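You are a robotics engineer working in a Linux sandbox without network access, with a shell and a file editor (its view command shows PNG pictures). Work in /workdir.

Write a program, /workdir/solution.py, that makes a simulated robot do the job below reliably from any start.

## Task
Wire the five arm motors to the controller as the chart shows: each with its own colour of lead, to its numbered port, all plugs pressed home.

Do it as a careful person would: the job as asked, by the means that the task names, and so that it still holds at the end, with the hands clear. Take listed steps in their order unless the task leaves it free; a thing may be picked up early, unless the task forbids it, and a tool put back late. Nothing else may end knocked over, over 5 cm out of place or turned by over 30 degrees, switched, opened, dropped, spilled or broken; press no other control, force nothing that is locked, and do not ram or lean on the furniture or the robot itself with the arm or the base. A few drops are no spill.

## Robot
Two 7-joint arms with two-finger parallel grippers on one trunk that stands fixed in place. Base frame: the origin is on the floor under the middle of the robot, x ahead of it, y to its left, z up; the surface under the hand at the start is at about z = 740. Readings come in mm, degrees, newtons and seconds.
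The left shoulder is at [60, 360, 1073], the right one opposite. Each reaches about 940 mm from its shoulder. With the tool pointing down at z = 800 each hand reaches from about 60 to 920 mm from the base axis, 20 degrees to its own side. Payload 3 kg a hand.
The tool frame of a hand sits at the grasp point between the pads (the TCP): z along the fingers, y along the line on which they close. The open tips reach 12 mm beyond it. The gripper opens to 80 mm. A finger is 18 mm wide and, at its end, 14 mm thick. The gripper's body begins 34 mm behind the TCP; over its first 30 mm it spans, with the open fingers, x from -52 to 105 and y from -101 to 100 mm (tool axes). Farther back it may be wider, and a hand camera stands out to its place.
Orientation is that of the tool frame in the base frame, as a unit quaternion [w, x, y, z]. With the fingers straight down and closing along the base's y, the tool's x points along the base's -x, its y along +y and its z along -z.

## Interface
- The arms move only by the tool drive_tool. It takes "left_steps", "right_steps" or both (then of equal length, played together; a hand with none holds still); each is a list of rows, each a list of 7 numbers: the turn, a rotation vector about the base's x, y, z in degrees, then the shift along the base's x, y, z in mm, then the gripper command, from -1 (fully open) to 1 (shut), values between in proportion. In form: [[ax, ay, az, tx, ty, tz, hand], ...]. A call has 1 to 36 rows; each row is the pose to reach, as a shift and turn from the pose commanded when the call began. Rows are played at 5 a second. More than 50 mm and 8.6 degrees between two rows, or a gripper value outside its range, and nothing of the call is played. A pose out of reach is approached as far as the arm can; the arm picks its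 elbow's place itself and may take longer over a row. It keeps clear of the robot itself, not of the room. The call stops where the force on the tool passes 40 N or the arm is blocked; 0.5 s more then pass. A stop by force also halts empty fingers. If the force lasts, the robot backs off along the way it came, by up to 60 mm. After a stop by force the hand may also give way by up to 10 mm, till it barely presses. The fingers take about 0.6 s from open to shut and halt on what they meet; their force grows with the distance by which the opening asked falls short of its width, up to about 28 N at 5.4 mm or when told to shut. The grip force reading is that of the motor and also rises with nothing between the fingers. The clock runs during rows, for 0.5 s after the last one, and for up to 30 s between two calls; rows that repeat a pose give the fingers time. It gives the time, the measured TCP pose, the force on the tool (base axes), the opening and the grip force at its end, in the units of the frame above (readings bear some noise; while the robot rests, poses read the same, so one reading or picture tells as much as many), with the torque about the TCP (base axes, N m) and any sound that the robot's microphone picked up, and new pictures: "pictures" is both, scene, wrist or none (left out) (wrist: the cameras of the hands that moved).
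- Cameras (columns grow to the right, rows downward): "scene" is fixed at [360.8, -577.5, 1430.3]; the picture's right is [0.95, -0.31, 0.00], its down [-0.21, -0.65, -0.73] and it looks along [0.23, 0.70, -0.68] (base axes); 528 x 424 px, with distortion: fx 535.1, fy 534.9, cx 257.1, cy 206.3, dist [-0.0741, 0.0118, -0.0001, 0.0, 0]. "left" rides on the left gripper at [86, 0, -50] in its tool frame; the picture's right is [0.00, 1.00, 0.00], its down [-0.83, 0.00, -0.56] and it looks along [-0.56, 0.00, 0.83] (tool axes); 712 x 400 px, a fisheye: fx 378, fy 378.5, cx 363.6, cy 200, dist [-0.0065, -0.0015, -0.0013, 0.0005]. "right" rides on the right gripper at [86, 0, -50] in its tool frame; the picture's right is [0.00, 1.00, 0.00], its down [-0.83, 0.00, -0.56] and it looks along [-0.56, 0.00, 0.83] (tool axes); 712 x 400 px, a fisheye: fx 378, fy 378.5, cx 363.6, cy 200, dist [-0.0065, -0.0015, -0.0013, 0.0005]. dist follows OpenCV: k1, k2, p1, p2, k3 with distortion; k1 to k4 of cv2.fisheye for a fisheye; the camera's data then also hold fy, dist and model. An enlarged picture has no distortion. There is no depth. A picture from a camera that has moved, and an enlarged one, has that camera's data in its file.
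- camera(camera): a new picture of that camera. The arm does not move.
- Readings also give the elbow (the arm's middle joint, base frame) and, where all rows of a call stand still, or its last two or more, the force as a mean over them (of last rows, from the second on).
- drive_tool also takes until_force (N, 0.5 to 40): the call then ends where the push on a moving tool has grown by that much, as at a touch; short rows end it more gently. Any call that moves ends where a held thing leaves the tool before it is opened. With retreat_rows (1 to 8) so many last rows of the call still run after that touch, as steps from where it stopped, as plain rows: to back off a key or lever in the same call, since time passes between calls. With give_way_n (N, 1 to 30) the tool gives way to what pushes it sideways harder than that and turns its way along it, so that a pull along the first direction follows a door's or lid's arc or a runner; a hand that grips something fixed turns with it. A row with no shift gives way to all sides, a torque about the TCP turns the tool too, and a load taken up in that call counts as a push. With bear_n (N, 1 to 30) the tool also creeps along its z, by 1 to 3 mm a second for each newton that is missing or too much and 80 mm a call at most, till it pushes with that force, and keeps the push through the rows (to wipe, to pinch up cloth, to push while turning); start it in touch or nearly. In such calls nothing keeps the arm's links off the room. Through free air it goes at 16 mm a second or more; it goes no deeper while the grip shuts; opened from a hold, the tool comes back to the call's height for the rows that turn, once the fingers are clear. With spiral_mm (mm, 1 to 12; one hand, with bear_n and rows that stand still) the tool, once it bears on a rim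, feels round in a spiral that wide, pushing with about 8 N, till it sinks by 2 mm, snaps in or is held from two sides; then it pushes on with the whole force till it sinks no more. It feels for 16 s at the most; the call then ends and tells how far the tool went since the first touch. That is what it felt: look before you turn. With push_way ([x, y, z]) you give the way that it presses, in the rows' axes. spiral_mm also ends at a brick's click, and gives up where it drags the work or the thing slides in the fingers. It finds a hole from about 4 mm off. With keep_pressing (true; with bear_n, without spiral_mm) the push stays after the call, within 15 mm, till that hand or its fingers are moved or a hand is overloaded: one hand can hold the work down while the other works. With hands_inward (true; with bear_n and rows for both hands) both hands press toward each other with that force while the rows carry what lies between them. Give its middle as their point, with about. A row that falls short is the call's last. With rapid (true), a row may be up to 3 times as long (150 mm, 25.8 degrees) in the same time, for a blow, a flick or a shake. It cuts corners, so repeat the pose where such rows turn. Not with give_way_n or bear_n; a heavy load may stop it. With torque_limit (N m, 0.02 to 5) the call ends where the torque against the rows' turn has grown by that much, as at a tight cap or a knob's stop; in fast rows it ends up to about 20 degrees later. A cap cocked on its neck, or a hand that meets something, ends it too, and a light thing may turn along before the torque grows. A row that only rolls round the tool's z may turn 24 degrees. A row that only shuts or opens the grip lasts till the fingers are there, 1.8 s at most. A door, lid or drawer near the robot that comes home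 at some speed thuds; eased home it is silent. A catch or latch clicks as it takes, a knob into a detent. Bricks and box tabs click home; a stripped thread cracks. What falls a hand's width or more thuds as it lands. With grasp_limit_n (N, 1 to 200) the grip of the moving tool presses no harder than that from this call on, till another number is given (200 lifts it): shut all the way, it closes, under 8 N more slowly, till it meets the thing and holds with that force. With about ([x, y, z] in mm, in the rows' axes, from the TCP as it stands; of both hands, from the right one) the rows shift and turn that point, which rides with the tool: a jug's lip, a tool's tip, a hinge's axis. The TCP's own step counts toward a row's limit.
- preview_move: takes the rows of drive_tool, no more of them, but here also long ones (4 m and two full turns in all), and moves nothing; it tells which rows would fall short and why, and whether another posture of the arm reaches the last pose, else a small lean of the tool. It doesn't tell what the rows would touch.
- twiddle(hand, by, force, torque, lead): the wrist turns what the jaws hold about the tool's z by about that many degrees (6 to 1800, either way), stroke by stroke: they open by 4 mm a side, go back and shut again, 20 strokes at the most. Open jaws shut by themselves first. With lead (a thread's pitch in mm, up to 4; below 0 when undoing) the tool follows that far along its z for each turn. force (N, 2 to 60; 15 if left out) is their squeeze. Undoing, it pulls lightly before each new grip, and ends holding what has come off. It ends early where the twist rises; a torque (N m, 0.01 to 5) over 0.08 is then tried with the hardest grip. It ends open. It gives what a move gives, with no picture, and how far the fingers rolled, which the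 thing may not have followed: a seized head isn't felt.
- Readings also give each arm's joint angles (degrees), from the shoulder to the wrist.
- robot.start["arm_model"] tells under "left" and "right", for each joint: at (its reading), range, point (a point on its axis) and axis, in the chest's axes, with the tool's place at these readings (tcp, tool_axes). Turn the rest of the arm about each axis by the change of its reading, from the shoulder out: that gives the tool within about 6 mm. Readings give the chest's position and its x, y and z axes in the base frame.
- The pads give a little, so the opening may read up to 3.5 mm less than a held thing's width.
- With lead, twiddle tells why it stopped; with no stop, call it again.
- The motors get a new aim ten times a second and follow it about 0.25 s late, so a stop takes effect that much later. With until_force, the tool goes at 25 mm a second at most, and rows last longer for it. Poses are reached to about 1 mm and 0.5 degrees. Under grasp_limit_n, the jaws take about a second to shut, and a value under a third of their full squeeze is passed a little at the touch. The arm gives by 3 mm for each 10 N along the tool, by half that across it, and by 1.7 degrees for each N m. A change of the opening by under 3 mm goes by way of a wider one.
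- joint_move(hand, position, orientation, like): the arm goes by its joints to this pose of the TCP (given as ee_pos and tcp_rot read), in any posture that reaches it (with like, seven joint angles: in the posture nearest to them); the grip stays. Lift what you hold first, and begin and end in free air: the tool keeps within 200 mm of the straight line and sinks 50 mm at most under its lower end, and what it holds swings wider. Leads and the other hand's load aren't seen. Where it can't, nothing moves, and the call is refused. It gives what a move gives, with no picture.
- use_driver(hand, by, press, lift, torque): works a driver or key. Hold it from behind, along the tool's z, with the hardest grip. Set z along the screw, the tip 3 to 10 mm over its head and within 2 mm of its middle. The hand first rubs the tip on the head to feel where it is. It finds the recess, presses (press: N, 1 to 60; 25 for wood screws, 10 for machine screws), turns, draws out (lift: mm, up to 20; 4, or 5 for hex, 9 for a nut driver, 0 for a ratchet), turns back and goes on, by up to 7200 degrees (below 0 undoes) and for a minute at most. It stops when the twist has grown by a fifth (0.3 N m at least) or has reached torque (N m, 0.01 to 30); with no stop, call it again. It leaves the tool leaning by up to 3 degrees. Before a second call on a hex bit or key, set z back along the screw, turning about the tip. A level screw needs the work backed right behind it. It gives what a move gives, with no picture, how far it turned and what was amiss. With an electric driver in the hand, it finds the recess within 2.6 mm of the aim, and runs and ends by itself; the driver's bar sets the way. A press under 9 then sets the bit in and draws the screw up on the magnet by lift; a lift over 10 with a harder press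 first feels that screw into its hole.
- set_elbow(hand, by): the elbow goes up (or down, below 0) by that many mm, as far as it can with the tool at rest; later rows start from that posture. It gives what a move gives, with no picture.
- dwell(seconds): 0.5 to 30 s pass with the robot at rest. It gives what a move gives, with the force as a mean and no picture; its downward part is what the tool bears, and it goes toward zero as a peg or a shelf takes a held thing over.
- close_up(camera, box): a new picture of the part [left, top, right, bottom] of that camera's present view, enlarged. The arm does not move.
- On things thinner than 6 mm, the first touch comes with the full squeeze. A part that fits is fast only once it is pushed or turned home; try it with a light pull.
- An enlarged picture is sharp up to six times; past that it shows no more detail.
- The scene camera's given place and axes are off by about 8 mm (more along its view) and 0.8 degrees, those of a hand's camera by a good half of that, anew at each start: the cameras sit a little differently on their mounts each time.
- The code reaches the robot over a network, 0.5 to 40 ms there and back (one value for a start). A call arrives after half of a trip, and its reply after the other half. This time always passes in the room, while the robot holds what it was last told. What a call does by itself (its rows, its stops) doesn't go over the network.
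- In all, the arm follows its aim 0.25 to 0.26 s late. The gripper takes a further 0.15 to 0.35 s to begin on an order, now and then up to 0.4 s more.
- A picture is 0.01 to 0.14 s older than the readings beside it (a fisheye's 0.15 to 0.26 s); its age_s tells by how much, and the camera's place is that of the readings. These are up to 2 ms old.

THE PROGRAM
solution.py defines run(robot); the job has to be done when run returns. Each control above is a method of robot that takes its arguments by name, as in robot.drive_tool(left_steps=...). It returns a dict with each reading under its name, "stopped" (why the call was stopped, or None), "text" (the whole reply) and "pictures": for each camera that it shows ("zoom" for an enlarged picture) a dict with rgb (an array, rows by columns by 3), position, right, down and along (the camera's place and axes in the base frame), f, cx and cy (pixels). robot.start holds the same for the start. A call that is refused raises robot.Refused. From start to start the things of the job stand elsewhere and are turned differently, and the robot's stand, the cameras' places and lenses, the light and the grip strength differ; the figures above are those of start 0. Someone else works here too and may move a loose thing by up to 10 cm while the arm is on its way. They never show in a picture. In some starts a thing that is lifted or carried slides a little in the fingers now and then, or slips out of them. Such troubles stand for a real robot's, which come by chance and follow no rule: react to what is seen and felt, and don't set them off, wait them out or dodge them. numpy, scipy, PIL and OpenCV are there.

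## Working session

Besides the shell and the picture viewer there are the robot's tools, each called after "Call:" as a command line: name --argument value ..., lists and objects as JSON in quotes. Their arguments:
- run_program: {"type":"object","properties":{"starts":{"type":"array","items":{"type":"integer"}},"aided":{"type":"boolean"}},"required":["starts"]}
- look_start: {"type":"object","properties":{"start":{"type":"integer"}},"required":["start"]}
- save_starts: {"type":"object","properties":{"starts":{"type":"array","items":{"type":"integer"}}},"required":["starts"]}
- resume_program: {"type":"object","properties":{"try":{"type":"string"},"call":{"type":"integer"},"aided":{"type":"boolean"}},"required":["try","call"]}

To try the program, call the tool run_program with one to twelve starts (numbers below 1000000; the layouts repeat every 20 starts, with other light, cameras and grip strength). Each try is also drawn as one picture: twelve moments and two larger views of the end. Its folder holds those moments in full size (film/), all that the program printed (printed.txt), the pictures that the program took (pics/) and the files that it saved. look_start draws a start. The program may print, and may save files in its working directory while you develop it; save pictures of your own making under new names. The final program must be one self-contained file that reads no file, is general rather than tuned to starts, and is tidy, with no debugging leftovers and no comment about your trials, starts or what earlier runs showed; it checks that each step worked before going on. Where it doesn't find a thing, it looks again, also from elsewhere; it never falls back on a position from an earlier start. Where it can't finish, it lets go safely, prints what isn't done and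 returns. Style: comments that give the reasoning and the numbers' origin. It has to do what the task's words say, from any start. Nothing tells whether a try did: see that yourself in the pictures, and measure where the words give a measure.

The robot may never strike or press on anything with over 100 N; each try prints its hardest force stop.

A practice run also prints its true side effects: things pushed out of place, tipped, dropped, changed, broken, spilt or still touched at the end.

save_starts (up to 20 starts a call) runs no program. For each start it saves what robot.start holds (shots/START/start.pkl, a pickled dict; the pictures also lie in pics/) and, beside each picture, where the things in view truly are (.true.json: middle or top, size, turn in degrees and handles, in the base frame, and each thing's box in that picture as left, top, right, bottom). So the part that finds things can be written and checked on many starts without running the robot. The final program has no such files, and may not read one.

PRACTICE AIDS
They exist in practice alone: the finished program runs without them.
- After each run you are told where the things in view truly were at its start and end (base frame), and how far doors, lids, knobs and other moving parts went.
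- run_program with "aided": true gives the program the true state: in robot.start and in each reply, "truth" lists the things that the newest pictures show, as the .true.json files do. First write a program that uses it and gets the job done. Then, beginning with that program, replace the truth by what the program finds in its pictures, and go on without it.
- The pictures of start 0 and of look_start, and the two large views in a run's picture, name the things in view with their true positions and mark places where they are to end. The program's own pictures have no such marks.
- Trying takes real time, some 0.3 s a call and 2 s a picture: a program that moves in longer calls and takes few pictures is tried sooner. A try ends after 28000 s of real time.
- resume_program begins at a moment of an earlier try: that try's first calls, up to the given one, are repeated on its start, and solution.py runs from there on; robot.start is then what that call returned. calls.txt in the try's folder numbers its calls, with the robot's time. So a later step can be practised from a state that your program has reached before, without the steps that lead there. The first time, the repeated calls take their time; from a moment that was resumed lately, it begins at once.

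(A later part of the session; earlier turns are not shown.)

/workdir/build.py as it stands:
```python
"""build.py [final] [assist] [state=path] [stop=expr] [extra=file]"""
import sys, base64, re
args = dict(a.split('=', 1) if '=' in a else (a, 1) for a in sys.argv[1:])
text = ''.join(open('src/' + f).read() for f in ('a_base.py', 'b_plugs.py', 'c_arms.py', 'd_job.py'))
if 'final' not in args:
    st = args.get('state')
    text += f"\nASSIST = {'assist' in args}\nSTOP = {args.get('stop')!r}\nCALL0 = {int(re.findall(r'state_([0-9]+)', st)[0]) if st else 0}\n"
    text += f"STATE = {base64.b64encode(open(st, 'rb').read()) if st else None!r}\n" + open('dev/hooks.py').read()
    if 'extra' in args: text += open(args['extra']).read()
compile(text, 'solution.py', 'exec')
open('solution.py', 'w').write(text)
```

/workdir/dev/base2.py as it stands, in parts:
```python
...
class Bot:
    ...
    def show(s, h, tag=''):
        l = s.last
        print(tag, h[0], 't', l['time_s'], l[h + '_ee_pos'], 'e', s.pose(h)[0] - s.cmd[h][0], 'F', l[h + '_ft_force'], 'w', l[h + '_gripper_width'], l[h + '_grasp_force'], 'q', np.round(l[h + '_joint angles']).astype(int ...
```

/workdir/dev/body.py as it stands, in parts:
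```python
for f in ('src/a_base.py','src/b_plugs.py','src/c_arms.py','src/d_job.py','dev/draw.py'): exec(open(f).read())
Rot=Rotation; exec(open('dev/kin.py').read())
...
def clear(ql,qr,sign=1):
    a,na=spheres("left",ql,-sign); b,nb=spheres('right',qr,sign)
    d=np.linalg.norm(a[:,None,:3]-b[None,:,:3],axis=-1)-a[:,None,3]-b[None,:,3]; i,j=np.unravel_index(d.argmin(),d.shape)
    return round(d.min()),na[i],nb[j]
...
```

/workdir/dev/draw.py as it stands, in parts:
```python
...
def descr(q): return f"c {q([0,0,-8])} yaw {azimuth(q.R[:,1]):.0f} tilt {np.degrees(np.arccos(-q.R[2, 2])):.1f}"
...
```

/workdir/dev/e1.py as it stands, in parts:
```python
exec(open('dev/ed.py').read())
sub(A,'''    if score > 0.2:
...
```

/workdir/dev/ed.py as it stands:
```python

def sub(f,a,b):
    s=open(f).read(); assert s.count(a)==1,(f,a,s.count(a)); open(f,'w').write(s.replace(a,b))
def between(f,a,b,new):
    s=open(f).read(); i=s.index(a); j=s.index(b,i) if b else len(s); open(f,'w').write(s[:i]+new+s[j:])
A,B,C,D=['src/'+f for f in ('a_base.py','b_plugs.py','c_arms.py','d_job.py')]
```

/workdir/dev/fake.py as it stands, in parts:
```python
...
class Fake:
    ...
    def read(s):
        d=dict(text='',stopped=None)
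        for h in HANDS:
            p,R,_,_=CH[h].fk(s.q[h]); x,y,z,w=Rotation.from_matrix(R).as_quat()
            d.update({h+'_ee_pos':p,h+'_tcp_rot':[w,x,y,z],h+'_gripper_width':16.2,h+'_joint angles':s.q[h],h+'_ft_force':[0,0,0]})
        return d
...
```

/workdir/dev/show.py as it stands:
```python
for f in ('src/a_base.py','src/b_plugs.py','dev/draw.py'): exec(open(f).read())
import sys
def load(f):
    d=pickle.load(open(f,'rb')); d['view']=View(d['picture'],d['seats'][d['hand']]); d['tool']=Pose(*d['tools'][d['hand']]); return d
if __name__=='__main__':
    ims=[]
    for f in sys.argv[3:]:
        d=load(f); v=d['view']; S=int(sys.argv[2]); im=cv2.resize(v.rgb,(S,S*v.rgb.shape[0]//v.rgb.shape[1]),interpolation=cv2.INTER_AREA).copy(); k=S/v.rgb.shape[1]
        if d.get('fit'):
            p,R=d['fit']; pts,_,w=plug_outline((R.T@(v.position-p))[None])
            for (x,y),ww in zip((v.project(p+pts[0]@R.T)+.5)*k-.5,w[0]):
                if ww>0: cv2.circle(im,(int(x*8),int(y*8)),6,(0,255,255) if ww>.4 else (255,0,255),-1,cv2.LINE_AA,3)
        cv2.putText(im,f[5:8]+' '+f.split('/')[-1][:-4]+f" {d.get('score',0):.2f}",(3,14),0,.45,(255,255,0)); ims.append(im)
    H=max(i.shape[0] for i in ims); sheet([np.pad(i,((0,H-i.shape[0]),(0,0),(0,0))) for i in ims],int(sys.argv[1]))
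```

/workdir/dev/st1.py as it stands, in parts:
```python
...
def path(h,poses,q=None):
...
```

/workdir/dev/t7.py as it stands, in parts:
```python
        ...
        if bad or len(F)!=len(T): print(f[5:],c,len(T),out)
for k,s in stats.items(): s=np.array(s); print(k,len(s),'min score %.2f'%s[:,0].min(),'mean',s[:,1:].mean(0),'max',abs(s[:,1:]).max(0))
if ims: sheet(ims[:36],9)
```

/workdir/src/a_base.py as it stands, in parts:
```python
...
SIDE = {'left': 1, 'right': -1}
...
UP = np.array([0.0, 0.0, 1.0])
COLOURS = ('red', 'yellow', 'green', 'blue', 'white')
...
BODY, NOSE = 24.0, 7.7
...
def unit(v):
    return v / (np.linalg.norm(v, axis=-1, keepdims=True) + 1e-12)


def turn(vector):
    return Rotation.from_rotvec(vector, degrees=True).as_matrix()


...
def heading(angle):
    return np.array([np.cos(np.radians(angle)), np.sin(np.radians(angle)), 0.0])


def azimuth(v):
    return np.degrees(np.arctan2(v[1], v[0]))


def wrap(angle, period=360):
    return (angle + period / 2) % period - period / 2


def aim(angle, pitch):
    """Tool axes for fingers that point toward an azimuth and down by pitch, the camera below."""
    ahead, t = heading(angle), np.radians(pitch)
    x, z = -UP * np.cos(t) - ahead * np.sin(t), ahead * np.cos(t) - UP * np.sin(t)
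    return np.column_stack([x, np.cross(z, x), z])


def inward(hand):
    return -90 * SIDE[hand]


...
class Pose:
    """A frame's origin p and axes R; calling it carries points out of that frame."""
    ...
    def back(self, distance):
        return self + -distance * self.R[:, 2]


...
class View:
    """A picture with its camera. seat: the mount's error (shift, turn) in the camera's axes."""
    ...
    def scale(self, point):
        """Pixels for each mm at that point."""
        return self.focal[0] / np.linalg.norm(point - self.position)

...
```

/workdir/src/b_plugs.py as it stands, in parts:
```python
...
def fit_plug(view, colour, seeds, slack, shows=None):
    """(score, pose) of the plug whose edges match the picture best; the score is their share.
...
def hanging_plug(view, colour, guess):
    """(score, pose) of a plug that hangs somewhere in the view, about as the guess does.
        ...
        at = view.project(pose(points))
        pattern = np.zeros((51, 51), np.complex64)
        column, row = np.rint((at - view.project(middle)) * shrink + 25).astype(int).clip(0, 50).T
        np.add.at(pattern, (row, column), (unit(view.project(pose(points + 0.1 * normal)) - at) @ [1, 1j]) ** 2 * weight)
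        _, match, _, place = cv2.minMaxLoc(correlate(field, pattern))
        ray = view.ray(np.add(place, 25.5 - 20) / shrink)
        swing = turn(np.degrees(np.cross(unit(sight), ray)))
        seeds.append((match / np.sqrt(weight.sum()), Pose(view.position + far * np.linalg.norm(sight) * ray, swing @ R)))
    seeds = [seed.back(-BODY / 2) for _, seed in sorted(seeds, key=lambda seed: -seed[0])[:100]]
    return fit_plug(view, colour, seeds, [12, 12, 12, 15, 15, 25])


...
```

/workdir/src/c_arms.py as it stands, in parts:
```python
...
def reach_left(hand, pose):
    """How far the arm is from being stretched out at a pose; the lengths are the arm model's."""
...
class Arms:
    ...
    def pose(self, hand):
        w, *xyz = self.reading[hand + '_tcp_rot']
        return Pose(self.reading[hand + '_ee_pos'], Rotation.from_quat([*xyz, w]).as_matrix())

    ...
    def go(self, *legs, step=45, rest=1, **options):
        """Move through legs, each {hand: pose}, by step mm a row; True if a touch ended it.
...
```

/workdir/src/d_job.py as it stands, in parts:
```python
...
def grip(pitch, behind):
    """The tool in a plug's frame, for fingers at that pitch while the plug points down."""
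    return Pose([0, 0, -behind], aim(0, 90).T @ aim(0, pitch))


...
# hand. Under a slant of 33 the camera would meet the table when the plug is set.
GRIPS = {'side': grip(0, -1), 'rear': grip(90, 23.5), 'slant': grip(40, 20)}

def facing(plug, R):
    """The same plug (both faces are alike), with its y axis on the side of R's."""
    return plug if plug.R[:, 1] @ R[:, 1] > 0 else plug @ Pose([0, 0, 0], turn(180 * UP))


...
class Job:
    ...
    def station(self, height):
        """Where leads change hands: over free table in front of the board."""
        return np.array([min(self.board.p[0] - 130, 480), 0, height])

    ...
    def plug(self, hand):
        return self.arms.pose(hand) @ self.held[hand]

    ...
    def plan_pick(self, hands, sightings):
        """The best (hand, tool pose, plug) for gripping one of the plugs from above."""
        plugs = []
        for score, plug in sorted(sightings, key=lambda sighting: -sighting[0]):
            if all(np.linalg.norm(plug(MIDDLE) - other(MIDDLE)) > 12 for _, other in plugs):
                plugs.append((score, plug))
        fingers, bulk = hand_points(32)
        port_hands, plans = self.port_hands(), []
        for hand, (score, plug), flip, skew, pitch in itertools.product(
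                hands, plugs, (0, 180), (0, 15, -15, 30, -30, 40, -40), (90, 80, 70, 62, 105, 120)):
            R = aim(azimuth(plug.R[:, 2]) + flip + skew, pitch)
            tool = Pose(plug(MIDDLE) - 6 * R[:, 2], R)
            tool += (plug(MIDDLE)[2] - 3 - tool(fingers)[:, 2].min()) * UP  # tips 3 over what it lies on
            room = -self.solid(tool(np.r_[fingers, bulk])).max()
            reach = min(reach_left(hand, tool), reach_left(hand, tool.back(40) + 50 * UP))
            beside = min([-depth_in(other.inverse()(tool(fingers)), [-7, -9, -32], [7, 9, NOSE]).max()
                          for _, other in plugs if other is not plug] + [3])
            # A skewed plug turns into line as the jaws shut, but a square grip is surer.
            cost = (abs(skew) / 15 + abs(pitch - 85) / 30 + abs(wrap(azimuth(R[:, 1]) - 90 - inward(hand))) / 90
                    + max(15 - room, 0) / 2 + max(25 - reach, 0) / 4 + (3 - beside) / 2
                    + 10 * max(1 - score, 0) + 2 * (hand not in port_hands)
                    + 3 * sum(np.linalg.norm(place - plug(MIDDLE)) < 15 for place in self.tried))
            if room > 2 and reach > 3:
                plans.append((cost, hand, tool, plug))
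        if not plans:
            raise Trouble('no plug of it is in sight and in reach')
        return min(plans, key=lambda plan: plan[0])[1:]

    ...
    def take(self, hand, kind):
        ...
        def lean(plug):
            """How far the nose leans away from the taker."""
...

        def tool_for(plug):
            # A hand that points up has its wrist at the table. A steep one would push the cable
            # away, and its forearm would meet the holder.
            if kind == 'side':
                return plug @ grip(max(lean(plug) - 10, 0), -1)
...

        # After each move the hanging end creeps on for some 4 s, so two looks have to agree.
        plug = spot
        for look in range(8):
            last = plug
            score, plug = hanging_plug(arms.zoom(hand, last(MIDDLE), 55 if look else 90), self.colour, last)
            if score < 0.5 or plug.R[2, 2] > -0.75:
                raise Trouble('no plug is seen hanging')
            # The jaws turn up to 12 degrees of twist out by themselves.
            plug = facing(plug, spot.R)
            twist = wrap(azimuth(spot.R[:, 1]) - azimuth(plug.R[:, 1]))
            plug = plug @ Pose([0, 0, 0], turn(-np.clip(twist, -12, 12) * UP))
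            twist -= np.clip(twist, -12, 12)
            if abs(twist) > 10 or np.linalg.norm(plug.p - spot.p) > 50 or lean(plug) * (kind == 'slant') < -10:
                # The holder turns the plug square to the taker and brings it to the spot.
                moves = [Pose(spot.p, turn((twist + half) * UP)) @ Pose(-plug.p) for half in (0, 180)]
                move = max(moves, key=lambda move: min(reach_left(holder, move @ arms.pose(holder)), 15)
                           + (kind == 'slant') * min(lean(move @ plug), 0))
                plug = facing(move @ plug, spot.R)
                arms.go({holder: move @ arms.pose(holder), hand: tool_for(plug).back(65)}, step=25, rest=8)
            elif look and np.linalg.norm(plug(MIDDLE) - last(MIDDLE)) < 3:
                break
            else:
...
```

View /workdir/m.png

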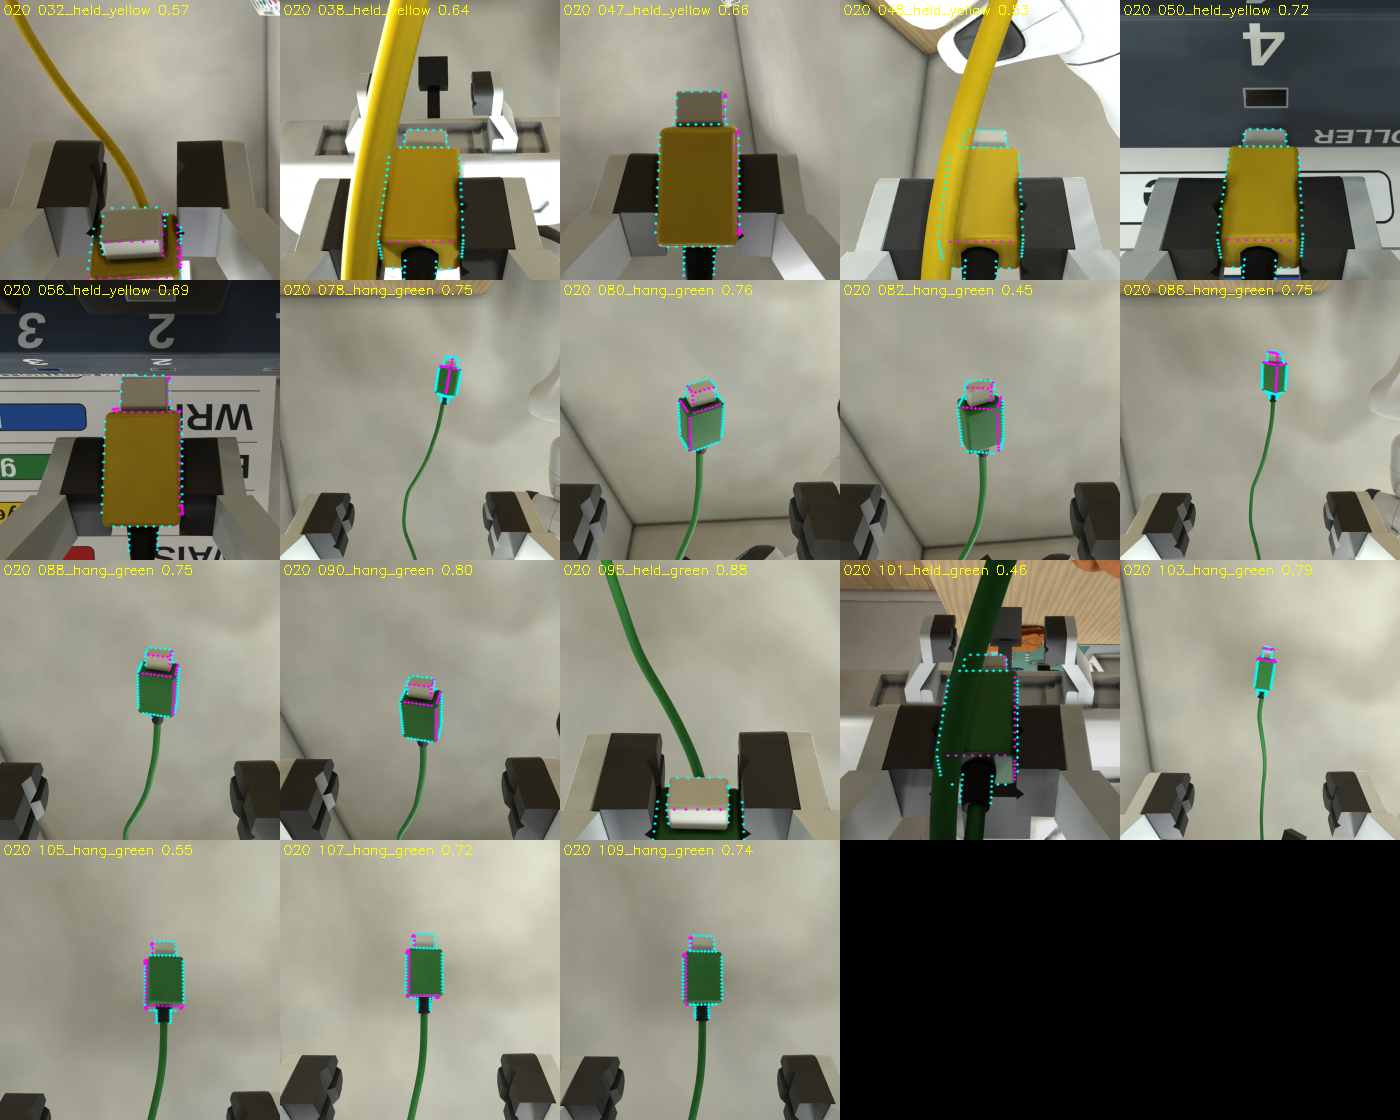

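```bash
cd /workdir && cat dev/t5.py; cat > dev/t9.py <<'E'
exec(open('dev/show.py').read().split("if __name__")[0])
for f in sys.argv[1:]:
    d=load(f); v=d['view']; g=Pose(*d['guess']); t=min([t for t in d['truth'] if t['name']==d['colour']+' plug'],key=lambda t:np.linalg.norm(g.p-t['centre']))
    print(f[-20:],t['centre'],wrap(t['yaw'],180),t.get('tilt'),'guess',descr(g))
    for dy in (-30,-15,0,15,30,45):
        seeds=[Pose(t['centre'], turn(heading(a) * t.get('tilt', 0)) @ aim(t['yaw'] - 90+dy, 90)).back(-8) for a in range(0, 360, 45)]
        s,q=fit_plug(v,d['colour'],seeds,[12,12,12,15,15,25]); print('  ',dy,round(s,2),descr(q))
E
python3 dev/t9.py runs/020_start20/{082,078,025,105}_hang*.pkl
```

```text
exec(open('dev/show.py').read().split("if __name__")[0])
noise=float(sys.argv[1]); ims=[]; rng=np.random.default_rng(0)
for f in sys.argv[2:]:
    d=load(f); v=d['view']
    if noise: v.rgb=np.clip(cv2.GaussianBlur(v.rgb,(0,0),1.2)+rng.normal(0,noise,v.rgb.shape),0,255).astype(np.uint8)
    g=d['guess']; g=Pose(*g) if isinstance(g,tuple) else Pose(g,aim(inward(d['hand']),90)).back(-12)
    t0=time.process_time(); s,q=hanging_plug(v,d['colour'],g); dt=time.process_time()-t0
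    T=[t for t in d['truth'] if t['name']==d['colour']+' plug']; t=min(T,key=lambda t:np.linalg.norm(g.p-t['centre'])) if T else None
    print(f[5:8],f.split('/')[-1][:-4],f'{s:.2f} {dt:.1f}s',*((q([0,0,-8])-t['centre'],f"dyaw {wrap(azimuth(q.R[:,1])-t['yaw'],180):.0f} tilt {np.degrees(np.arccos(-q.R[2,2])):.0f}/{t.get('tilt')}") if t else (descr(q),)))
    ims.append(overlay(v,q,300,f.split('/')[-1][:-4]+f' {s:.2f}'))
sheet(ims,6)
0/082_hang_green.pkl [452.0, -8.0, 997.0] -25.0 8 guess c [452.   -0.3 997.9] yaw -180 tilt 9.1
   -30 0.74 c [452.3  -7.  998.6] yaw 152 tilt 9.2
   -15 0.74 c [452.3  -7.  998.6] yaw 152 tilt 9.3
   0 0.74 c [452.3  -7.1 998.5] yaw 152 tilt 9.1
   15 0.69 c [452.1  -8.  997.8] yaw 155 tilt 8.7
   30 0.46 c [451.3 -11.5 995.6] yaw -173 tilt 8.3
   45 0.47 c [451.9  -7.9 998.1] yaw -163 tilt 11.5
0/078_hang_green.pkl [429.0, 15.0, 988.0] 24.0 9 guess c [450.8  -0.  998. ] yaw 180 tilt 0.0
   -30 0.73 c [427.7  14.  987.9] yaw 176 tilt 9.2
   -15 0.83 c [427.4  15.2 987.8] yaw -162 tilt 9.2
   0 0.82 c [427.4  15.2 987.8] yaw -162 tilt 9.3
   15 0.82 c [427.4  15.4 987.8] yaw -161 tilt 9.3
   30 0.75 c [427.7  15.  987.9] yaw -119 tilt 8.7
   45 0.76 c [427.8  14.7 987.8] yaw -119 tilt 8.6
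/025_hang_yellow.pkl [462.0, -9.0, 982.0] 21.0 6 guess c [448.3 -23.8 981.2] yaw 1 tilt 2.9
   -30 0.57 c [461.7 -10.3 982.5] yaw -163 tilt 5.5
   -15 0.6 c [461.7 -12.6 984.5] yaw -159 tilt 4.8
   0 0.61 c [461.7 -11.7 983.6] yaw -160 tilt 5.4
   15 0.63 c [461.6 -12.7 984.7] yaw -160 tilt 5.7
   30 0.62 c [461.7 -12.7 984.7] yaw -158 tilt 4.8
   45 0.42 c [460.4 -12.7 985.5] yaw -109 tilt 5.5
0/105_hang_green.pkl [432.0, 102.0, 1197.0] -24.0 13 guess c [ 440.    88.6 1197.9] yaw 170 tilt 10.0
   -30 0.55 c [ 431.5  105.5 1196.2] yaw -50 tilt 3.5
   -15 0.67 c [ 431.3  101.7 1196.8] yaw -21 tilt 11.3
   0 0.67 c [ 431.2  101.1 1196.8] yaw -20 tilt 10.8
   15 0.67 c [ 431.2  101.  1196.8] yaw -20 tilt 10.5
   30 0.51 c [ 430.7  100.2 1196.8] yaw 5 tilt 6.1
   45 0.51 c [ 430.8  101.2 1196.8] yaw 6 tilt 6.6
```

```bash
cd /workdir && python3 - <<'E'
exec(open('dev/ed.py').read())
sub(B,"""    seeds = [seed.back(-BODY / 2) for _, seed in sorted(seeds, key=lambda seed: -seed[0])[:100]]
    return fit_plug(view, colour, seeds, [12, 12, 12, 15, 15, 25])
""","""    seeds = [seed.back(-BODY / 2) for _, seed in sorted(seeds, key=lambda seed: -seed[0])[:80]]
    first = fit_plug(view, colour, seeds, [12, 12, 12, 15, 15, 25])
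    # A plug turned the other way has much the same outline, so all turns get a second chance.
    seeds = [first[1] @ Pose([0, 0, 0], turn(yaw * UP)) + far * (first[1].p - view.position)
             for yaw in range(0, 180, 15) for far in (-0.05, 0, 0.05)]
    return max(first, fit_plug(view, colour, seeds, [12, 12, 12, 15, 15, 15]), key=lambda fit: fit[0])
""")
E
python3 dev/t5.py 0 runs/01[1368]_start*/*hang*.pkl runs/020*/*hang*.pkl | tr -s ' '
```

```text
011 022_hang_white 0.74 1.9s [-1.9 -1.1 0.6] dyaw 1 tilt 12/12
011 024_hang_white 0.86 1.3s [-2.2 0.4 0.7] dyaw 0 tilt 11/10
011 040_hang_white 0.65 1.8s [ 0.6 -0.1 -1.1] dyaw -2 tilt 22/21
011 042_hang_white 0.72 1.3s [-0.6 -0.3 -0.8] dyaw -1 tilt 24/21
013 023_hang_white 0.74 2.1s [-2.4 -5.4 0.5] dyaw 0 tilt 17/15
013 025_hang_white 0.90 1.3s [-2.2 -0.7 0.2] dyaw 1 tilt 11/11
013 037_hang_white 0.63 2.1s [-1. -1.5 -0.1] dyaw -5 tilt 16/17
013 039_hang_white 0.66 1.3s [-1.2 -0.3 -0.6] dyaw 2 tilt 16/17
013 068_hang_green 0.68 2.0s [ 1.4 -2.7 0.4] dyaw 4 tilt 14/13
013 070_hang_green 0.76 1.3s [0.4 0.5 1.6] dyaw -1 tilt 11/11
013 081_hang_green 0.74 1.9s [-0.6 -0.2 -0. ] dyaw -4 tilt 13/13
013 083_hang_green 0.76 1.2s [ 0.1 0.9 -0.3] dyaw 0 tilt 9/13
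016 023_hang_yellow 0.82 1.9s [ -4.3 -10.2 0.6] dyaw -6 tilt 7/3
016 025_hang_yellow 0.73 1.3s [-0.6 -5.6 4. ] dyaw -1 tilt 5/4
016 027_hang_yellow 0.44 1.3s [18.7 -8.8 20.5] dyaw 13 tilt 44/5
018 023_hang_yellow 0.76 1.9s [ 20.4 -10.3 1.3] dyaw -2 tilt 10/5
018 025_hang_yellow 0.68 1.4s [-0.8 -4.9 3.2] dyaw -1 tilt 5/5
018 027_hang_yellow 0.66 1.4s [-0.3 -2.4 1.9] dyaw -0 tilt 5/5
018 029_hang_yellow 0.68 1.4s [-0.5 -2.5 1.7] dyaw -1 tilt 5/5
018 041_hang_yellow 0.76 1.9s [ 0.3 -0.2 -0.5] dyaw 14 tilt 13/13
018 043_hang_yellow 0.75 1.4s [ 0.1 -4. 0.1] dyaw -1 tilt 9/13
018 045_hang_yellow 0.71 1.3s [ 0.3 -4.2 -0.1] dyaw 0 tilt 9/14
020 023_hang_yellow 0.83 1.9s [-1.8 -8.6 -0.7] dyaw -4 tilt 3/2
020 025_hang_yellow 0.58 1.4s [-0.3 -5.6 4.5] dyaw 4 tilt 5/6
020 027_hang_yellow 0.64 1.4s [-0.7 -4.8 1.3] dyaw 5 tilt 5/6
020 040_hang_yellow 0.71 1.9s [ 0.3 -0.4 -0.6] dyaw 13 tilt 11/12
020 042_hang_yellow 0.71 1.3s [ 0.1 -2.5 -0.7] dyaw -3 tilt 13/14
020 044_hang_yellow 0.69 1.3s [-0.1 -4.3 -1.5] dyaw -1 tilt 12/14
020 078_hang_green 0.82 1.9s [-1.7 1. -0.1] dyaw -6 tilt 9/9
020 080_hang_green 0.57 1.5s [ 53.2 -20.2 -8. ] dyaw -14 tilt 12/8
020 082_hang_green 0.41 1.5s [-0.7 -2.2 5.2] dyaw -1 tilt 26/8
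020 086_hang_green 0.79 2.1s [0. 3.8 0.3] dyaw -0 tilt 9/7
020 088_hang_green 0.76 1.6s [-0.1 0.1 0.1] dyaw -1 tilt 7/7
020 090_hang_green 0.80 1.4s [-0.3 -0. 0.2] dyaw -1 tilt 7/7
020 103_hang_green 0.79 2.1s [1.9 5.1 0.2] dyaw 3 tilt 10/10
020 105_hang_green 0.67 1.3s [-0.9 -1.4 -0.1] dyaw 4 tilt 11/13
020 107_hang_green 0.71 1.4s [-0.7 -0.4 -0.1] dyaw 3 tilt 12/13
020 109_hang_green 0.74 1.4s [-0.9 -1.6 -0.3] dyaw 4 tilt 10/13
```

```bash
cd /workdir && cat > dev/t10.py <<'E'
exec(open('dev/show.py').read().split("if __name__")[0])
_fit=fit_plug
for f in sys.argv[1:]:
    d=load(f); v=d['view']; g=Pose(*d['guess']); t=min([t for t in d['truth'] if t['name']==d['colour']+' plug'],key=lambda t:np.linalg.norm(g.p-t['centre']))
    def fit_plug(view,colour,seeds,slack):
        if len(seeds)>40:
            for k,s in enumerate(seeds[:25]): print(k,(s([0,0,-8])-t['centre']).round(),round(wrap(azimuth(s.R[:,1])-t['yaw'],180)),round(np.degrees(np.arccos(-s.R[2,2]))), round(_fit(view,colour,[s],slack)[0],2))
        return _fit(view,colour,seeds,slack)
    print(f,v.rgb.shape,v.scale(g.p), g.p-v.position); hanging_plug(v,d['colour'],g)
E
python3 dev/t10.py runs/020_start20/080_hang*.pkl
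```

```text
runs/020_start20/080_hang_green.pkl (712, 712, 3) 5.768022746914504 [13.2 97.3 87.6]
0 [ -5. -28.   7.] -65 9 0.34
1 [ 2. -4. 56.] -66 32 0.36
2 [ -3. -20.  23.] -66 31 0.38
3 [ -2. -13.  39.] 26 22 0.31
4 [ 3. -6. 57.] -66 11 0.34
5 [ -5. -31.   8.] -65 11 0.39
6 [ -2. -24.  23.] -65 11 0.28
7 [ -5. -23.  23.] 25 8 0.24
8 [  0. -13.  39.] -66 32 0.37
9 [  7. -27.   6.] -70 26 0.32
10 [ -5. -27.   8.] -65 30 0.28
11 [ -7. -28.   8.] 27 21 0.23
12 [ -4. -21.  23.] 26 21 0.27
13 [ -2. -16.  40.] 24 8 0.31
14 [ -0. -14.  39.] -66 10 0.35
15 [ -2. -21.  22.] -66 10 0.39
16 [  7. -35.  -7.] 22 22 0.35
17 [ -8. -28.   8.] 30 27 0.25
18 [  8. -34.  -6.] 22 38 0.33
19 [ -5. -22.  24.] 30 28 0.34
20 [ -1. -14.  39.] -65 20 0.36
21 [ 38. -36.  20.] -82 27 0.3
22 [ 10. -22.  21.] -68 23 0.28
23 [ 24. -34.  44.] -37 28 0.28
24 [ 36. -36.  21.] -82 33 0.32
```

```bash
cd /workdir && cat > dev/t11.py <<'E'
import sys
src=open('src/a_base.py').read()+open('src/b_plugs.py').read()
for a,b in zip(sys.argv[1::2],sys.argv[2::2]):
    assert a in src,a; src=src.replace(a,b)
exec(src); exec(open('dev/draw.py').read())
def load(f):
    d=pickle.load(open(f,'rb')); d['view']=View(d['picture'],d['seats'][d['hand']]); return d
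E=[];_fit=fit_plug; ranks=[]
for f in sorted(glob.glob('runs/0*/*hang*.pkl')):
    if '016_start20/027' in f or '018_start20/023' in f: continue
    d=load(f); v=d['view']; g=d['guess']; g=Pose(*g) if isinstance(g,tuple) else Pose(g,aim(inward(d['hand']),90)).back(-12)
    T=[t for t in d['truth'] if t['name']==d['colour']+' plug']
    if not T: continue
    t=min(T,key=lambda t:np.linalg.norm(g.p-t['centre'])); sight=unit(t['centre']-v.position)
    def fit_plug(view,colour,seeds,slack):
        if len(seeds)>40: ranks.append(sum(np.linalg.norm(np.cross(s([0,0,-8])-t['centre'],sight))<6 and abs((s([0,0,-8])-t['centre'])@sight)<20 for s in seeds))
        return _fit(view,colour,seeds,slack)
    s,q=hanging_plug(v,d['colour'],g); e=q([0,0,-8])-t['centre']
    E.append((s,e@sight,np.linalg.norm(np.cross(e,sight)),wrap(azimuth(q.R[:,1])-t['yaw'],180),np.degrees(np.arccos(-q.R[2,2]))-t.get('tilt',0),COLOURS.index(d['colour']),np.linalg.norm(t['centre']-v.position)))
    if s<.55 or np.linalg.norm(e)>12: print('BAD',f,np.array(E[-1]))
E=np.array(E); print('good seeds',np.sort(ranks)[:10],'min score',np.sort(E[:,0])[:4].round(2).tolist())
for c in set(E[:,5]):
  for near in (1,0):
    e=E[(E[:,5]==c)&((E[:,6]<165)==near)]; print(COLOURS[int(c)],'near' if near else 'far',len(e),'score %.2f depth %.1f+-%.1f lat %.1f yaw %.1f tilt %.1f'%(e[:,0].mean(),e[:,1].mean(),e[:,1].std(),np.median(e[:,2]),np.sqrt((e[:,3]**2).mean()),np.sqrt((e[:,4]**2).mean())))
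E
A='@ np.complex64([1, 1j]), 20)'
(python3 dev/t11.py "$A" "$A
    field /= abs(field) + 0.15" > p1.out &  python3 dev/t11.py "$A" "$A
    field /= abs(field) + 0.15" "image = np.dstack([np.log(view.rgb + np.float32(20))" "image = np.dstack([1.8*np.log(view.rgb + np.float32(100))" > p2.out; wait); cat p1.out p2.out
```

```text
Traceback (most recent call last):
  File "/workdir/dev/t11.py", line 11, in <module>
    d=load(f); v=d['view']; g=d['guess']; g=Pose(*g) if isinstance(g,tuple) else Pose(g,aim(inward(d['hand']),90)).back(-12)
  File "/workdir/dev/t11.py", line 7, in load
    d=pickle.load(open(f,'rb')); d['view']=View(d['picture'],d['seats'][d['hand']]); return d
                                                ~^^^^^^^^^^^
KeyError: 'picture'
Traceback (most recent call last):
  File "/workdir/dev/t11.py", line 11, in <module>
    d=load(f); v=d['view']; g=d['guess']; g=Pose(*g) if isinstance(g,tuple) else Pose(g,aim(inward(d['hand']),90)).back(-12)
  File "/workdir/dev/t11.py", line 7, in load
    d=pickle.load(open(f,'rb')); d['view']=View(d['picture'],d['seats'][d['hand']]); return d
                                                ~^^^^^^^^^^^
KeyError: 'picture'
```

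```bash
cd /workdir && sed -i "s#glob.glob('runs/0\*/\*hang\*.pkl')):#f for f in glob.glob('runs/0*/*hang*.pkl') if int(f[5:8])>=11):#" dev/t11.py
A='@ np.complex64([1, 1j]), 20)'
(OMP_NUM_THREADS=1 python3 dev/t11.py "$A" "$A
    field /= abs(field) + 0.15" > p1.out &  OMP_NUM_THREADS=1 python3 dev/t11.py "$A" "$A
    field /= abs(field) + 0.15" "image = np.dstack([np.log(view.rgb + np.float32(20))" "image = np.dstack([1.8*np.log(view.rgb + np.float32(100))" > p2.out; wait); cat p1.out p2.out
```

```text
good seeds [ 7  7  8  9 11 11 13 13 16 17] min score [0.56, 0.62, 0.65, 0.65]
yellow near 10 score 0.69 depth 3.8+-1.7 lat 0.9 yaw 2.3 tilt 1.7
yellow far 4 score 0.79 depth 5.9+-3.9 lat 1.2 yaw 8.6 tilt 2.2
green near 11 score 0.75 depth 0.7+-1.9 lat 0.6 yaw 3.0 tilt 1.9
green far 3 score 0.76 depth 3.5+-1.8 lat 1.6 yaw 4.7 tilt 1.0
white near 6 score 0.75 depth -1.0+-1.7 lat 1.7 yaw 2.3 tilt 1.8
white far 2 score 0.71 depth -1.4+-1.6 lat 1.6 yaw 1.0 tilt 1.0
good seeds [ 7  7  8  9 11 11 13 13 16 17] min score [0.6, 0.63, 0.64, 0.66]
yellow near 10 score 0.70 depth 3.4+-1.3 lat 0.9 yaw 2.0 tilt 2.1
yellow far 4 score 0.77 depth 3.1+-3.7 lat 1.1 yaw 9.4 tilt 2.1
green near 11 score 0.76 depth 0.6+-1.9 lat 0.6 yaw 3.0 tilt 2.1
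green far 3 score 0.76 depth 0.4+-2.4 lat 1.6 yaw 4.1 tilt 2.2
white near 6 score 0.76 depth -1.1+-1.7 lat 1.7 yaw 2.2 tilt 2.0
white far 2 score 0.73 depth -0.8+-2.1 lat 1.6 yaw 1.2 tilt 1.0
```

```bash
cd /workdir && cat dev/t7.py; python3 - <<'E'
exec(open('dev/ed.py').read())
sub(B,"@ np.complex64([1, 1j]), 20)\n","@ np.complex64([1, 1j]), 20)\n    field /= abs(field) + 0.15  # or the cable, which is all edge, would outshine the plug\n")
sub(B,"image = np.dstack([np.log(view.rgb + np.float32(20))","image = np.dstack([1.8 * np.log(view.rgb + np.float32(100))")
sub(D,"GRIPS = {'side': grip(0, -1),","GRIPS = {'side': grip(0, -1).back(3),")
sub(D,"return plug @ grip(max(lean(plug) - 10, 0), -1)","return plug @ grip(max(lean(plug) - 10, 0), -1).back(3)")
between(D,"            # The jaws turn up to 12 degrees","                # The holder turns the plug square","""            plug = facing(plug, spot.R)
            twist = wrap(azimuth(spot.R[:, 1]) - azimuth(plug.R[:, 1]))
            if abs(twist) > 22 or np.linalg.norm(plug.p - spot.p) > 50 or lean(plug) * (kind == 'slant') < -10:
""")
sub(D,"""                    + 3 * sum(np.linalg.norm(place""","""                    + np.hypot(*(tool.p - self.arms.pose(hand).p)[:2]) / 60
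                    + 3 * sum(np.linalg.norm(place""")
E
sed -n '/def take/,/def hand_over/p' src/d_job.py
```

```text
for f in ('src/a_base.py','src/b_plugs.py','src/c_arms.py','src/d_job.py','dev/draw.py'): exec(open(f).read())
import sys
def load(f):
    d=pickle.load(open(f,'rb')); d['view']=View(d['picture'],d['seats'][d['hand']]); d['tool']=Pose(*d['tools'][d['hand']]); return d
job=Job.__new__(Job); job.seated={}; ims=[]; stats={}
for f in sorted(sum((glob.glob(a) for a in sys.argv[1:]),[])):
    d=load(f); job.board=Pose(*d['board']); job.chart=Pose(*d['chart']); v=d['view']; far='far' in f or d.get('radius',0)>200
    for c in (('red','green','white') if d['hand']=='left' else ('yellow','blue')) if 'far' in f else (d['colour'],):
        job.colour=c; t0=time.process_time()
        F=job.plugs_seen(v,job.board([50,150*SIDE[d['hand']],0]) if far else d['around'],330 if far else 130); dt=time.process_time()-t0
        T=[t for t in d['truth'] if t['name']==c+' plug' and t['centre'][2]<760]; out=[]; bad=False
        for s,q in F:
            t=min(T,key=lambda t:np.linalg.norm(q([0,0,-8])-t['centre'])) if T else None; e=(q([0,0,-8])-t['centre'])@q.R if t else np.ones(3)*99
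            if np.linalg.norm(e)>15: out.append(f'FALSE {s:.2f} {q.p.round()}'); bad=True; ims.append(overlay(v,q,200,f'{f[14:16]} {c} F {s:.2f}',45)); continue
            dy=wrap(azimuth(q.R[:,2])-(t['yaw']-90*SIDE[d['hand']])); stats.setdefault((far,c),[]).append((s,e[1],e[2],dy,dt))
            out.append(f'{s:.2f} e {e[1]:.0f} {e[2]:.0f} y {dy:.0f}')
            if abs(dy)>15 or np.linalg.norm(e)>5: bad=True; ims.append(overlay(v,q,200,f'{f[14:16]} {c} {s:.2f}',45))
        if bad or len(F)!=len(T): print(f[5:],c,len(T),out)
for k,s in stats.items(): s=np.array(s); print(k,len(s),'min score %.2f'%s[:,0].min(),'mean',s[:,1:].mean(0),'max',abs(s[:,1:]).max(0))
if ims: sheet(ims[:36],9)
    def take(self, hand, kind):
        """Grip the plug that hangs from the other hand."""
        arms, holder = self.arms, OTHER[hand]
        # The forearm of a slanting hand rises toward the holder, unless the lead hangs high.
        place, angle = ((self.station(990), inward(hand)) if kind == 'side' else
                        ([440, 90 * SIDE[holder], 1190], -80 * SIDE[hand]))
        spot = Pose(place, aim(angle, 90))
        R = aim(inward(holder) + (0, 25, -25)[self.setbacks % 3], 70)
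        # The cable is stiff: its end hangs about 45 aside, the way it leaves the holder. A plug
        # held from behind sends it out past the palm, on the camera's side.
        rear = -R @ self.held[holder].R[:, 2]
        way, drop = (R[:, 0], 208) if self.held[holder].R[2, 2] > 0.85 else (rear, 240 - 35 * rear[2])
        arms.opening[hand] = 54
        arms.go(*self.raised(holder), {holder: Pose(spot.p - 45 * unit(way * [1, 1, 0]) + drop * UP, R),
                                       hand: (spot @ grip(20, 10)).back(110)}, rest=8)

        def lean(plug):
            """How far the nose leans away from the taker."""
            return np.degrees(np.arcsin(plug.R[:, 2] @ heading(angle)))

        def tool_for(plug):
            # A hand that points up has its wrist at the table. A steep one would push the cable
            # away, and its forearm would meet the holder.
            if kind == 'side':
                return plug @ grip(max(lean(plug) - 10, 0), -1).back(3)
            return plug @ grip(np.clip(38 + lean(plug), 38, 43), 20)

        # After each move the hanging end creeps on for some 4 s, so two looks have to agree.
        plug = spot
        for look in range(8):
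            last = plug
            score, plug = hanging_plug(arms.zoom(hand, last(MIDDLE), 55 if look else 90), self.colour, last)
            if score < 0.5 or plug.R[2, 2] > -0.75:
                raise Trouble('no plug is seen hanging')
            plug = facing(plug, spot.R)
            twist = wrap(azimuth(spot.R[:, 1]) - azimuth(plug.R[:, 1]))
            if abs(twist) > 22 or np.linalg.norm(plug.p - spot.p) > 50 or lean(plug) * (kind == 'slant') < -10:
                # The holder turns the plug square to the taker and brings it to the spot.
                moves = [Pose(spot.p, turn((twist + half) * UP)) @ Pose(-plug.p) for half in (0, 180)]
                move = max(moves, key=lambda move: min(reach_left(holder, move @ arms.pose(holder)), 15)
                           + (kind == 'slant') * min(lean(move @ plug), 0))
                plug = facing(move @ plug, spot.R)
                arms.go({holder: move @ arms.pose(holder), hand: tool_for(plug).back(65)}, step=25, rest=8)
            elif look and np.linalg.norm(plug(MIDDLE) - last(MIDDLE)) < 3:
                break
            else:
                arms.go({hand: tool_for(plug).back(50)}, step=25)
        else:
            raise Trouble('the hanging plug does not come square and to rest')
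        tool = tool_for(plug)
        arms.go({hand: tool.back(30)}, {hand: tool}, step=12, rest=0)
        arms.settle(hand, tool, 1.5)
        self.close(hand, kind, plug)

    def hand_over(self, hand):
```

```bash
cd /workdir && python3 - <<'E'
exec(open('dev/ed.py').read())
between(D,"            if abs(twist) > 22 or np.linalg.norm(plug.p - spot.p) > 50 or lean","            elif look and np.linalg","""
            def carried(angle):
                return Pose(spot.p, turn(angle * UP)) @ Pose(-plug.p)

            # Of the two turns that bring the plug square, one may be out of the holder's reach
            # or call for a steep slant. The taker itself follows up to 22 degrees.
            twist = max((twist, wrap(twist + 180)), key=lambda angle: (
                min(reach_left(holder, carried(angle) @ arms.pose(holder)), 15) - abs(angle) / 60
                + (kind == 'slant') * min(lean(carried(angle) @ plug) + 8, 0)))
            if abs(twist) > 22 or np.linalg.norm(plug.p - spot.p) > 50:
                lift, plug = carried(twist) @ arms.pose(holder), facing(carried(twist) @ plug, spot.R)
                arms.go({holder: lift, hand: tool_for(plug).back(65)}, step=25, rest=8)
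""")
sub(D,"-80 * SIDE[hand]))","-83 * SIDE[hand]))")
s=open(D).read()
s=s.replace("place, angle = ((self.station(990)","place, bearing = ((self.station(990)").replace("                        ([440, 90 * SIDE[holder], 1190]","                          ([440, 90 * SIDE[holder], 1190]").replace("spot = Pose(place, aim(angle, 90))","spot = Pose(place, aim(bearing, 90))").replace("plug.R[:, 2] @ heading(angle)","plug.R[:, 2] @ heading(bearing)")
open(D,'w').write(s)
E
sed -i 's/job.seated={};/job.seated=set(); job.setbacks=0;/; s/F=job.plugs_seen(\(.*\)); dt=/F0=job.plugs_seen(\1); F=[]; [F.append(x) for x in sorted(F0,key=lambda x:-x[0]) if all(np.linalg.norm(x[1](MIDDLE)-o(MIDDLE))>12 for _,o in F)]; dt=/' dev/t7.py
cat > dev/st3.py <<'E'
exec(open('dev/st1.py').read().split("for x in (450")[0])
taker,holder='left','right'
for a in (-105,-83,-61):
   spot=np.array([440,-90,1190.])
   for ap in (20,40,52):
     plug=Pose(spot,turn(heading(a+90)*(ap-40))@aim(a,90))
     T=path(taker,[(Pose(spot,aim(-83,90))@grip(20,10)).back(110),(plug@grip(40,20)).back(65),(plug@grip(40,20)).back(30),plug@grip(40,20)])
     row=[]
     for tw in (-120,-90,-60,-30,0,30,60,90):
            R=aim(90+tw,70); P=Pose(spot-40*unit(R[:,0]*[1,1,0])+205*UP,R)
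            H=path(holder,[Pose(spot+[0,0,210],aim(inward(holder),70)),P])
            row.append(T and H and (min(clear(q,H[-1]) for q in T)[0], round(reach_left(holder,P))))
     print(a,ap,[r and r[0] for r in row],[r and r[1] for r in row],T and T[-1].round())
E
python3 dev/st3.py > p1.out & OMP_NUM_THREADS=1 python3 dev/t7.py 'runs/015_start2*/*far*.pkl' 'runs/015_start2*/*near*.pkl'; wait; cat p1.out
```

```text
015_start23/013_far_None.pkl white 2 ['1.20 e -1 -2 y -0', '1.20 e -1 -2 y -1', 'FALSE 0.88 [ 850. -126.  746.]']
(True, 'red') 18 min score 1.13 mean [-0.6 -0.8  0.4  1.2] max [1.4 1.9 2.  1.7]
(True, 'green') 18 min score 0.88 mean [-0.8 -1.1  0.3  1.3] max [2.7 2.  8.  1.7]
(True, 'white') 18 min score 0.91 mean [-0.5 -0.5  0.6  2.8] max [2.4 2.4 2.5 4.3]
(True, 'yellow') 18 min score 1.09 mean [-0.4 -0.7  0.4  1.2] max [1.5 2.9 1.9 1.4]
(True, 'blue') 18 min score 1.11 mean [-0.9 -1.6  0.9  0.9] max [3.1 3.6 3.4 1.2]
(False, 'white') 18 min score 1.02 mean [-0.2 -0.1 -0.1  1.1] max [1.4 1.2 2.1 2. ]
(False, 'yellow') 18 min score 1.25 mean [ 0.  -0.7  0.1  0.4] max [0.8 2.5 0.7 0.5]
-105 20 [79, 49, 46, 71, 85, 81, 50, 45] [18, 112, 118, 115, 103, 85, 63, 25] [  60.   -8.  -23.  122.   77.   61. -109.]
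-105 40 [20, 27, 0, 8, 41, 40, 29, 0] [18, 112, 118, 115, 103, 85, 63, 25] [ 55.  -7. -15. 117.  53.  58. -90.]
-105 52 [-7, 7, -7, -15, 13, 25, 7, -6] [18, 112, 118, 115, 103, 85, 63, 25] [ 52.  -5.  -9. 112.  38.  60. -79.]
-83 20 [60, 72, 47, 51, 81, 87, 74, 48] [18, 112, 118, 115, 103, 85, 63, 25] [  59.  -15.  -13.  130.   90.   33. -107.]
-83 40 [33, 59, 51, 34, 48, 78, 66, 53] [18, 112, 118, 115, 103, 85, 63, 25] [ 49. -13.  -3. 126.  52.  35. -72.]
-83 52 [24, 17, 9, 27, 36, 48, 18, 8] [18, 112, 118, 115, 103, 85, 63, 25] [ 44. -10.   2. 120.  34.  43. -57.]
-61 20 [34, 64, 42, 30, 51, 73, 75, 43] [18, 112, 118, 115, 103, 85, 63, 25] [  52.  -13.    3.  127.  119.    7. -121.]
-61 40 [61, 83, 61, 62, 86, 90, 84, 61] [18, 112, 118, 115, 103, 85, 63, 25] [ 35. -15.  16. 132.  41.  16. -43.]
-61 52 [19, 40, 11, 13, 44, 49, 42, 12] [18, 112, 118, 115, 103, 85, 63, 25] [ 30. -13.  18. 125.  22.  31. -27.]
```

```bash
cd /workdir && sed -i 's/-83 \* SIDE\[hand\]))/-76 * SIDE[hand]))/; s/follows up to 22 degrees/follows up to 17 degrees/; s/if abs(twist) > 22 or/if abs(twist) > 17 or/' src/d_job.py && python3 build.py "stop=job.setbacks>3"
```

```text
(no output)
```

Call:
run_program --starts '[21]' --aided true

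```text
start 21: the program ran to its end; ended at 460 s after 219 calls; force stops 0; side effects: white motor lead b is still touched; picture: runs/021_start21/film.png
truly, at the start (base frame, mm): red motor lead middle [628.0, 295.0, 743.0]; red plug middle [640.0, 211.0, 746.0], turned 24.0 degrees; red plug middle [680.0, 229.0, 746.0], turned 24.0 degrees; yellow motor lead middle [640.0, -285.0, 743.0]; yellow plug middle [658.0, -202.0, 746.0], turned -28.0 degrees; yellow plug middle [697.0, -222.0, 746.0], turned -28.0 degrees; green motor lead middle [545.0, 248.0, 743.0]; green plug middle [483.0, 189.0, 746.0], turned -31.0 degrees; green plug middle [521.0, 167.0, 746.0], turned -31.0 degrees; blue motor lead middle [524.0, -267.0, 743.0]; blue plug middle [478.0, -196.0, 746.0], turned 19.0 degrees; blue plug middle [519.0, -182.0, 746.0], turned 19.0 degrees; white motor lead middle [764.0, 297.0, 743.0]; white plug middle [729.0, 219.0, 746.0], turned -9.0 degrees; white plug middle [772.0, 212.0, 746.0], turned -9.0 degrees; wiring chart middle [860.0, -145.0, 873.0], turned -96.0 degrees
truly, at the end (base frame, mm): red motor lead middle [628.0, 295.0, 743.0]; red plug middle [640.0, 211.0, 746.0], turned 24.0 degrees; red plug middle [680.0, 229.0, 746.0], turned 24.0 degrees; yellow motor lead middle [640.0, -3.0, 861.0]; yellow plug middle [580.0, 52.0, 798.0], turned 89.0 degrees; yellow plug middle [690.0, -72.0, 798.0], turned 90.0 degrees; green motor lead middle [634.0, 53.0, 862.0]; green plug middle [581.0, -10.0, 798.0], turned -90.0 degrees; green plug middle [690.0, 114.0, 798.0], turned -90.0 degrees; blue motor lead middle [524.0, -267.0, 743.0]; blue plug middle [478.0, -196.0, 746.0], turned 19.0 degrees; blue plug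 middle [519.0, -182.0, 746.0], turned 19.0 degrees; white motor lead middle [462.0, -27.0, 1124.0]; white plug middle [456.0, -13.0, 1003.0], turned 139.0 degrees; white plug middle [452.0, 47.0, 1216.0], turned 0.0 degrees; rumpled club t-shirt middle [610.0, -521.0, 777.0]
  calibrated (array([581.4, -10. , 789.9]), np.float64(-0.05), {'left': array([ 0.2,  1.6,  2.6, -0.4,  0.1,  0.5]), 'right': array([ 2. ,  5.1, -7. , -0.1, -0.3,  0.4])}) from [574.7 -16.  790. ] in 2.8s
  chart [ 770.3 -136.9  739.9] WAr2 SHy4 ELg1 WRb5 GRw3
   NOTE #123 ['stopped in row 8 (left hand): the held thing left the tool; the commanded pose is now the measured one']
white lead: a plug slipped from the fingers
REGROUP #123 t230.9 white setbacks 1 afresh False {'left': 'any', 'right': None} ['4', '1', 'ELBOW', 'SHOULDER']
   NOTE #178 ['the right tool went since the first touch: [-0.1, -0.1, -1.6]']
   NOTE #189 ['the right tool went since the first touch: [-0.1, -0.1, -1.0]']
white lead: the plug did not snap into GRIPPER
REGROUP #190 t370.5 white setbacks 2 afresh False {'left': None, 'right': 'any'} ['3', '4', '1', 'ELBOW', 'SHOULDER']
   NOTE #198 ['heard: pop']
white lead: no plug is seen hanging
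REGROUP #201 t401.2 white setbacks 3 afresh True {'left': 'rear', 'right': None} ['4', '1', 'ELBOW', 'SHOULDER']
white lead: no plug is seen hanging
REGROUP #217 t452.4 white setbacks 4 afresh False {'left': 'any', 'right': None} ['4', '1', 'ELBOW', 'SHOULDER']
Traceback (most recent call last):
  File "solution.py", line 1268, in run
    try: _run(_Robot(robot))
         ~~~~^^^^^^^^^^^^^^^
  File "solution.py", line 1150, in run
    job.wire(row)
    ~~~~~~~~^^^^^
  File "solution.py", line 1115, in wire
    self.step()
    ~~~~~~~~~^^
  File "solution.py", line 1250, in step
    if STOP and eval(STOP, dict(job=self, n=_D.n, t=_D.t)): raise KeyboardInterrupt
                                                            ^^^^^^^^^^^^^^^^^^^^^^^
KeyboardInterrupt

END #219 t459.6 real 1004s cpu 80s ['1', '4', 'ELBOW', 'SHOULDER']
```

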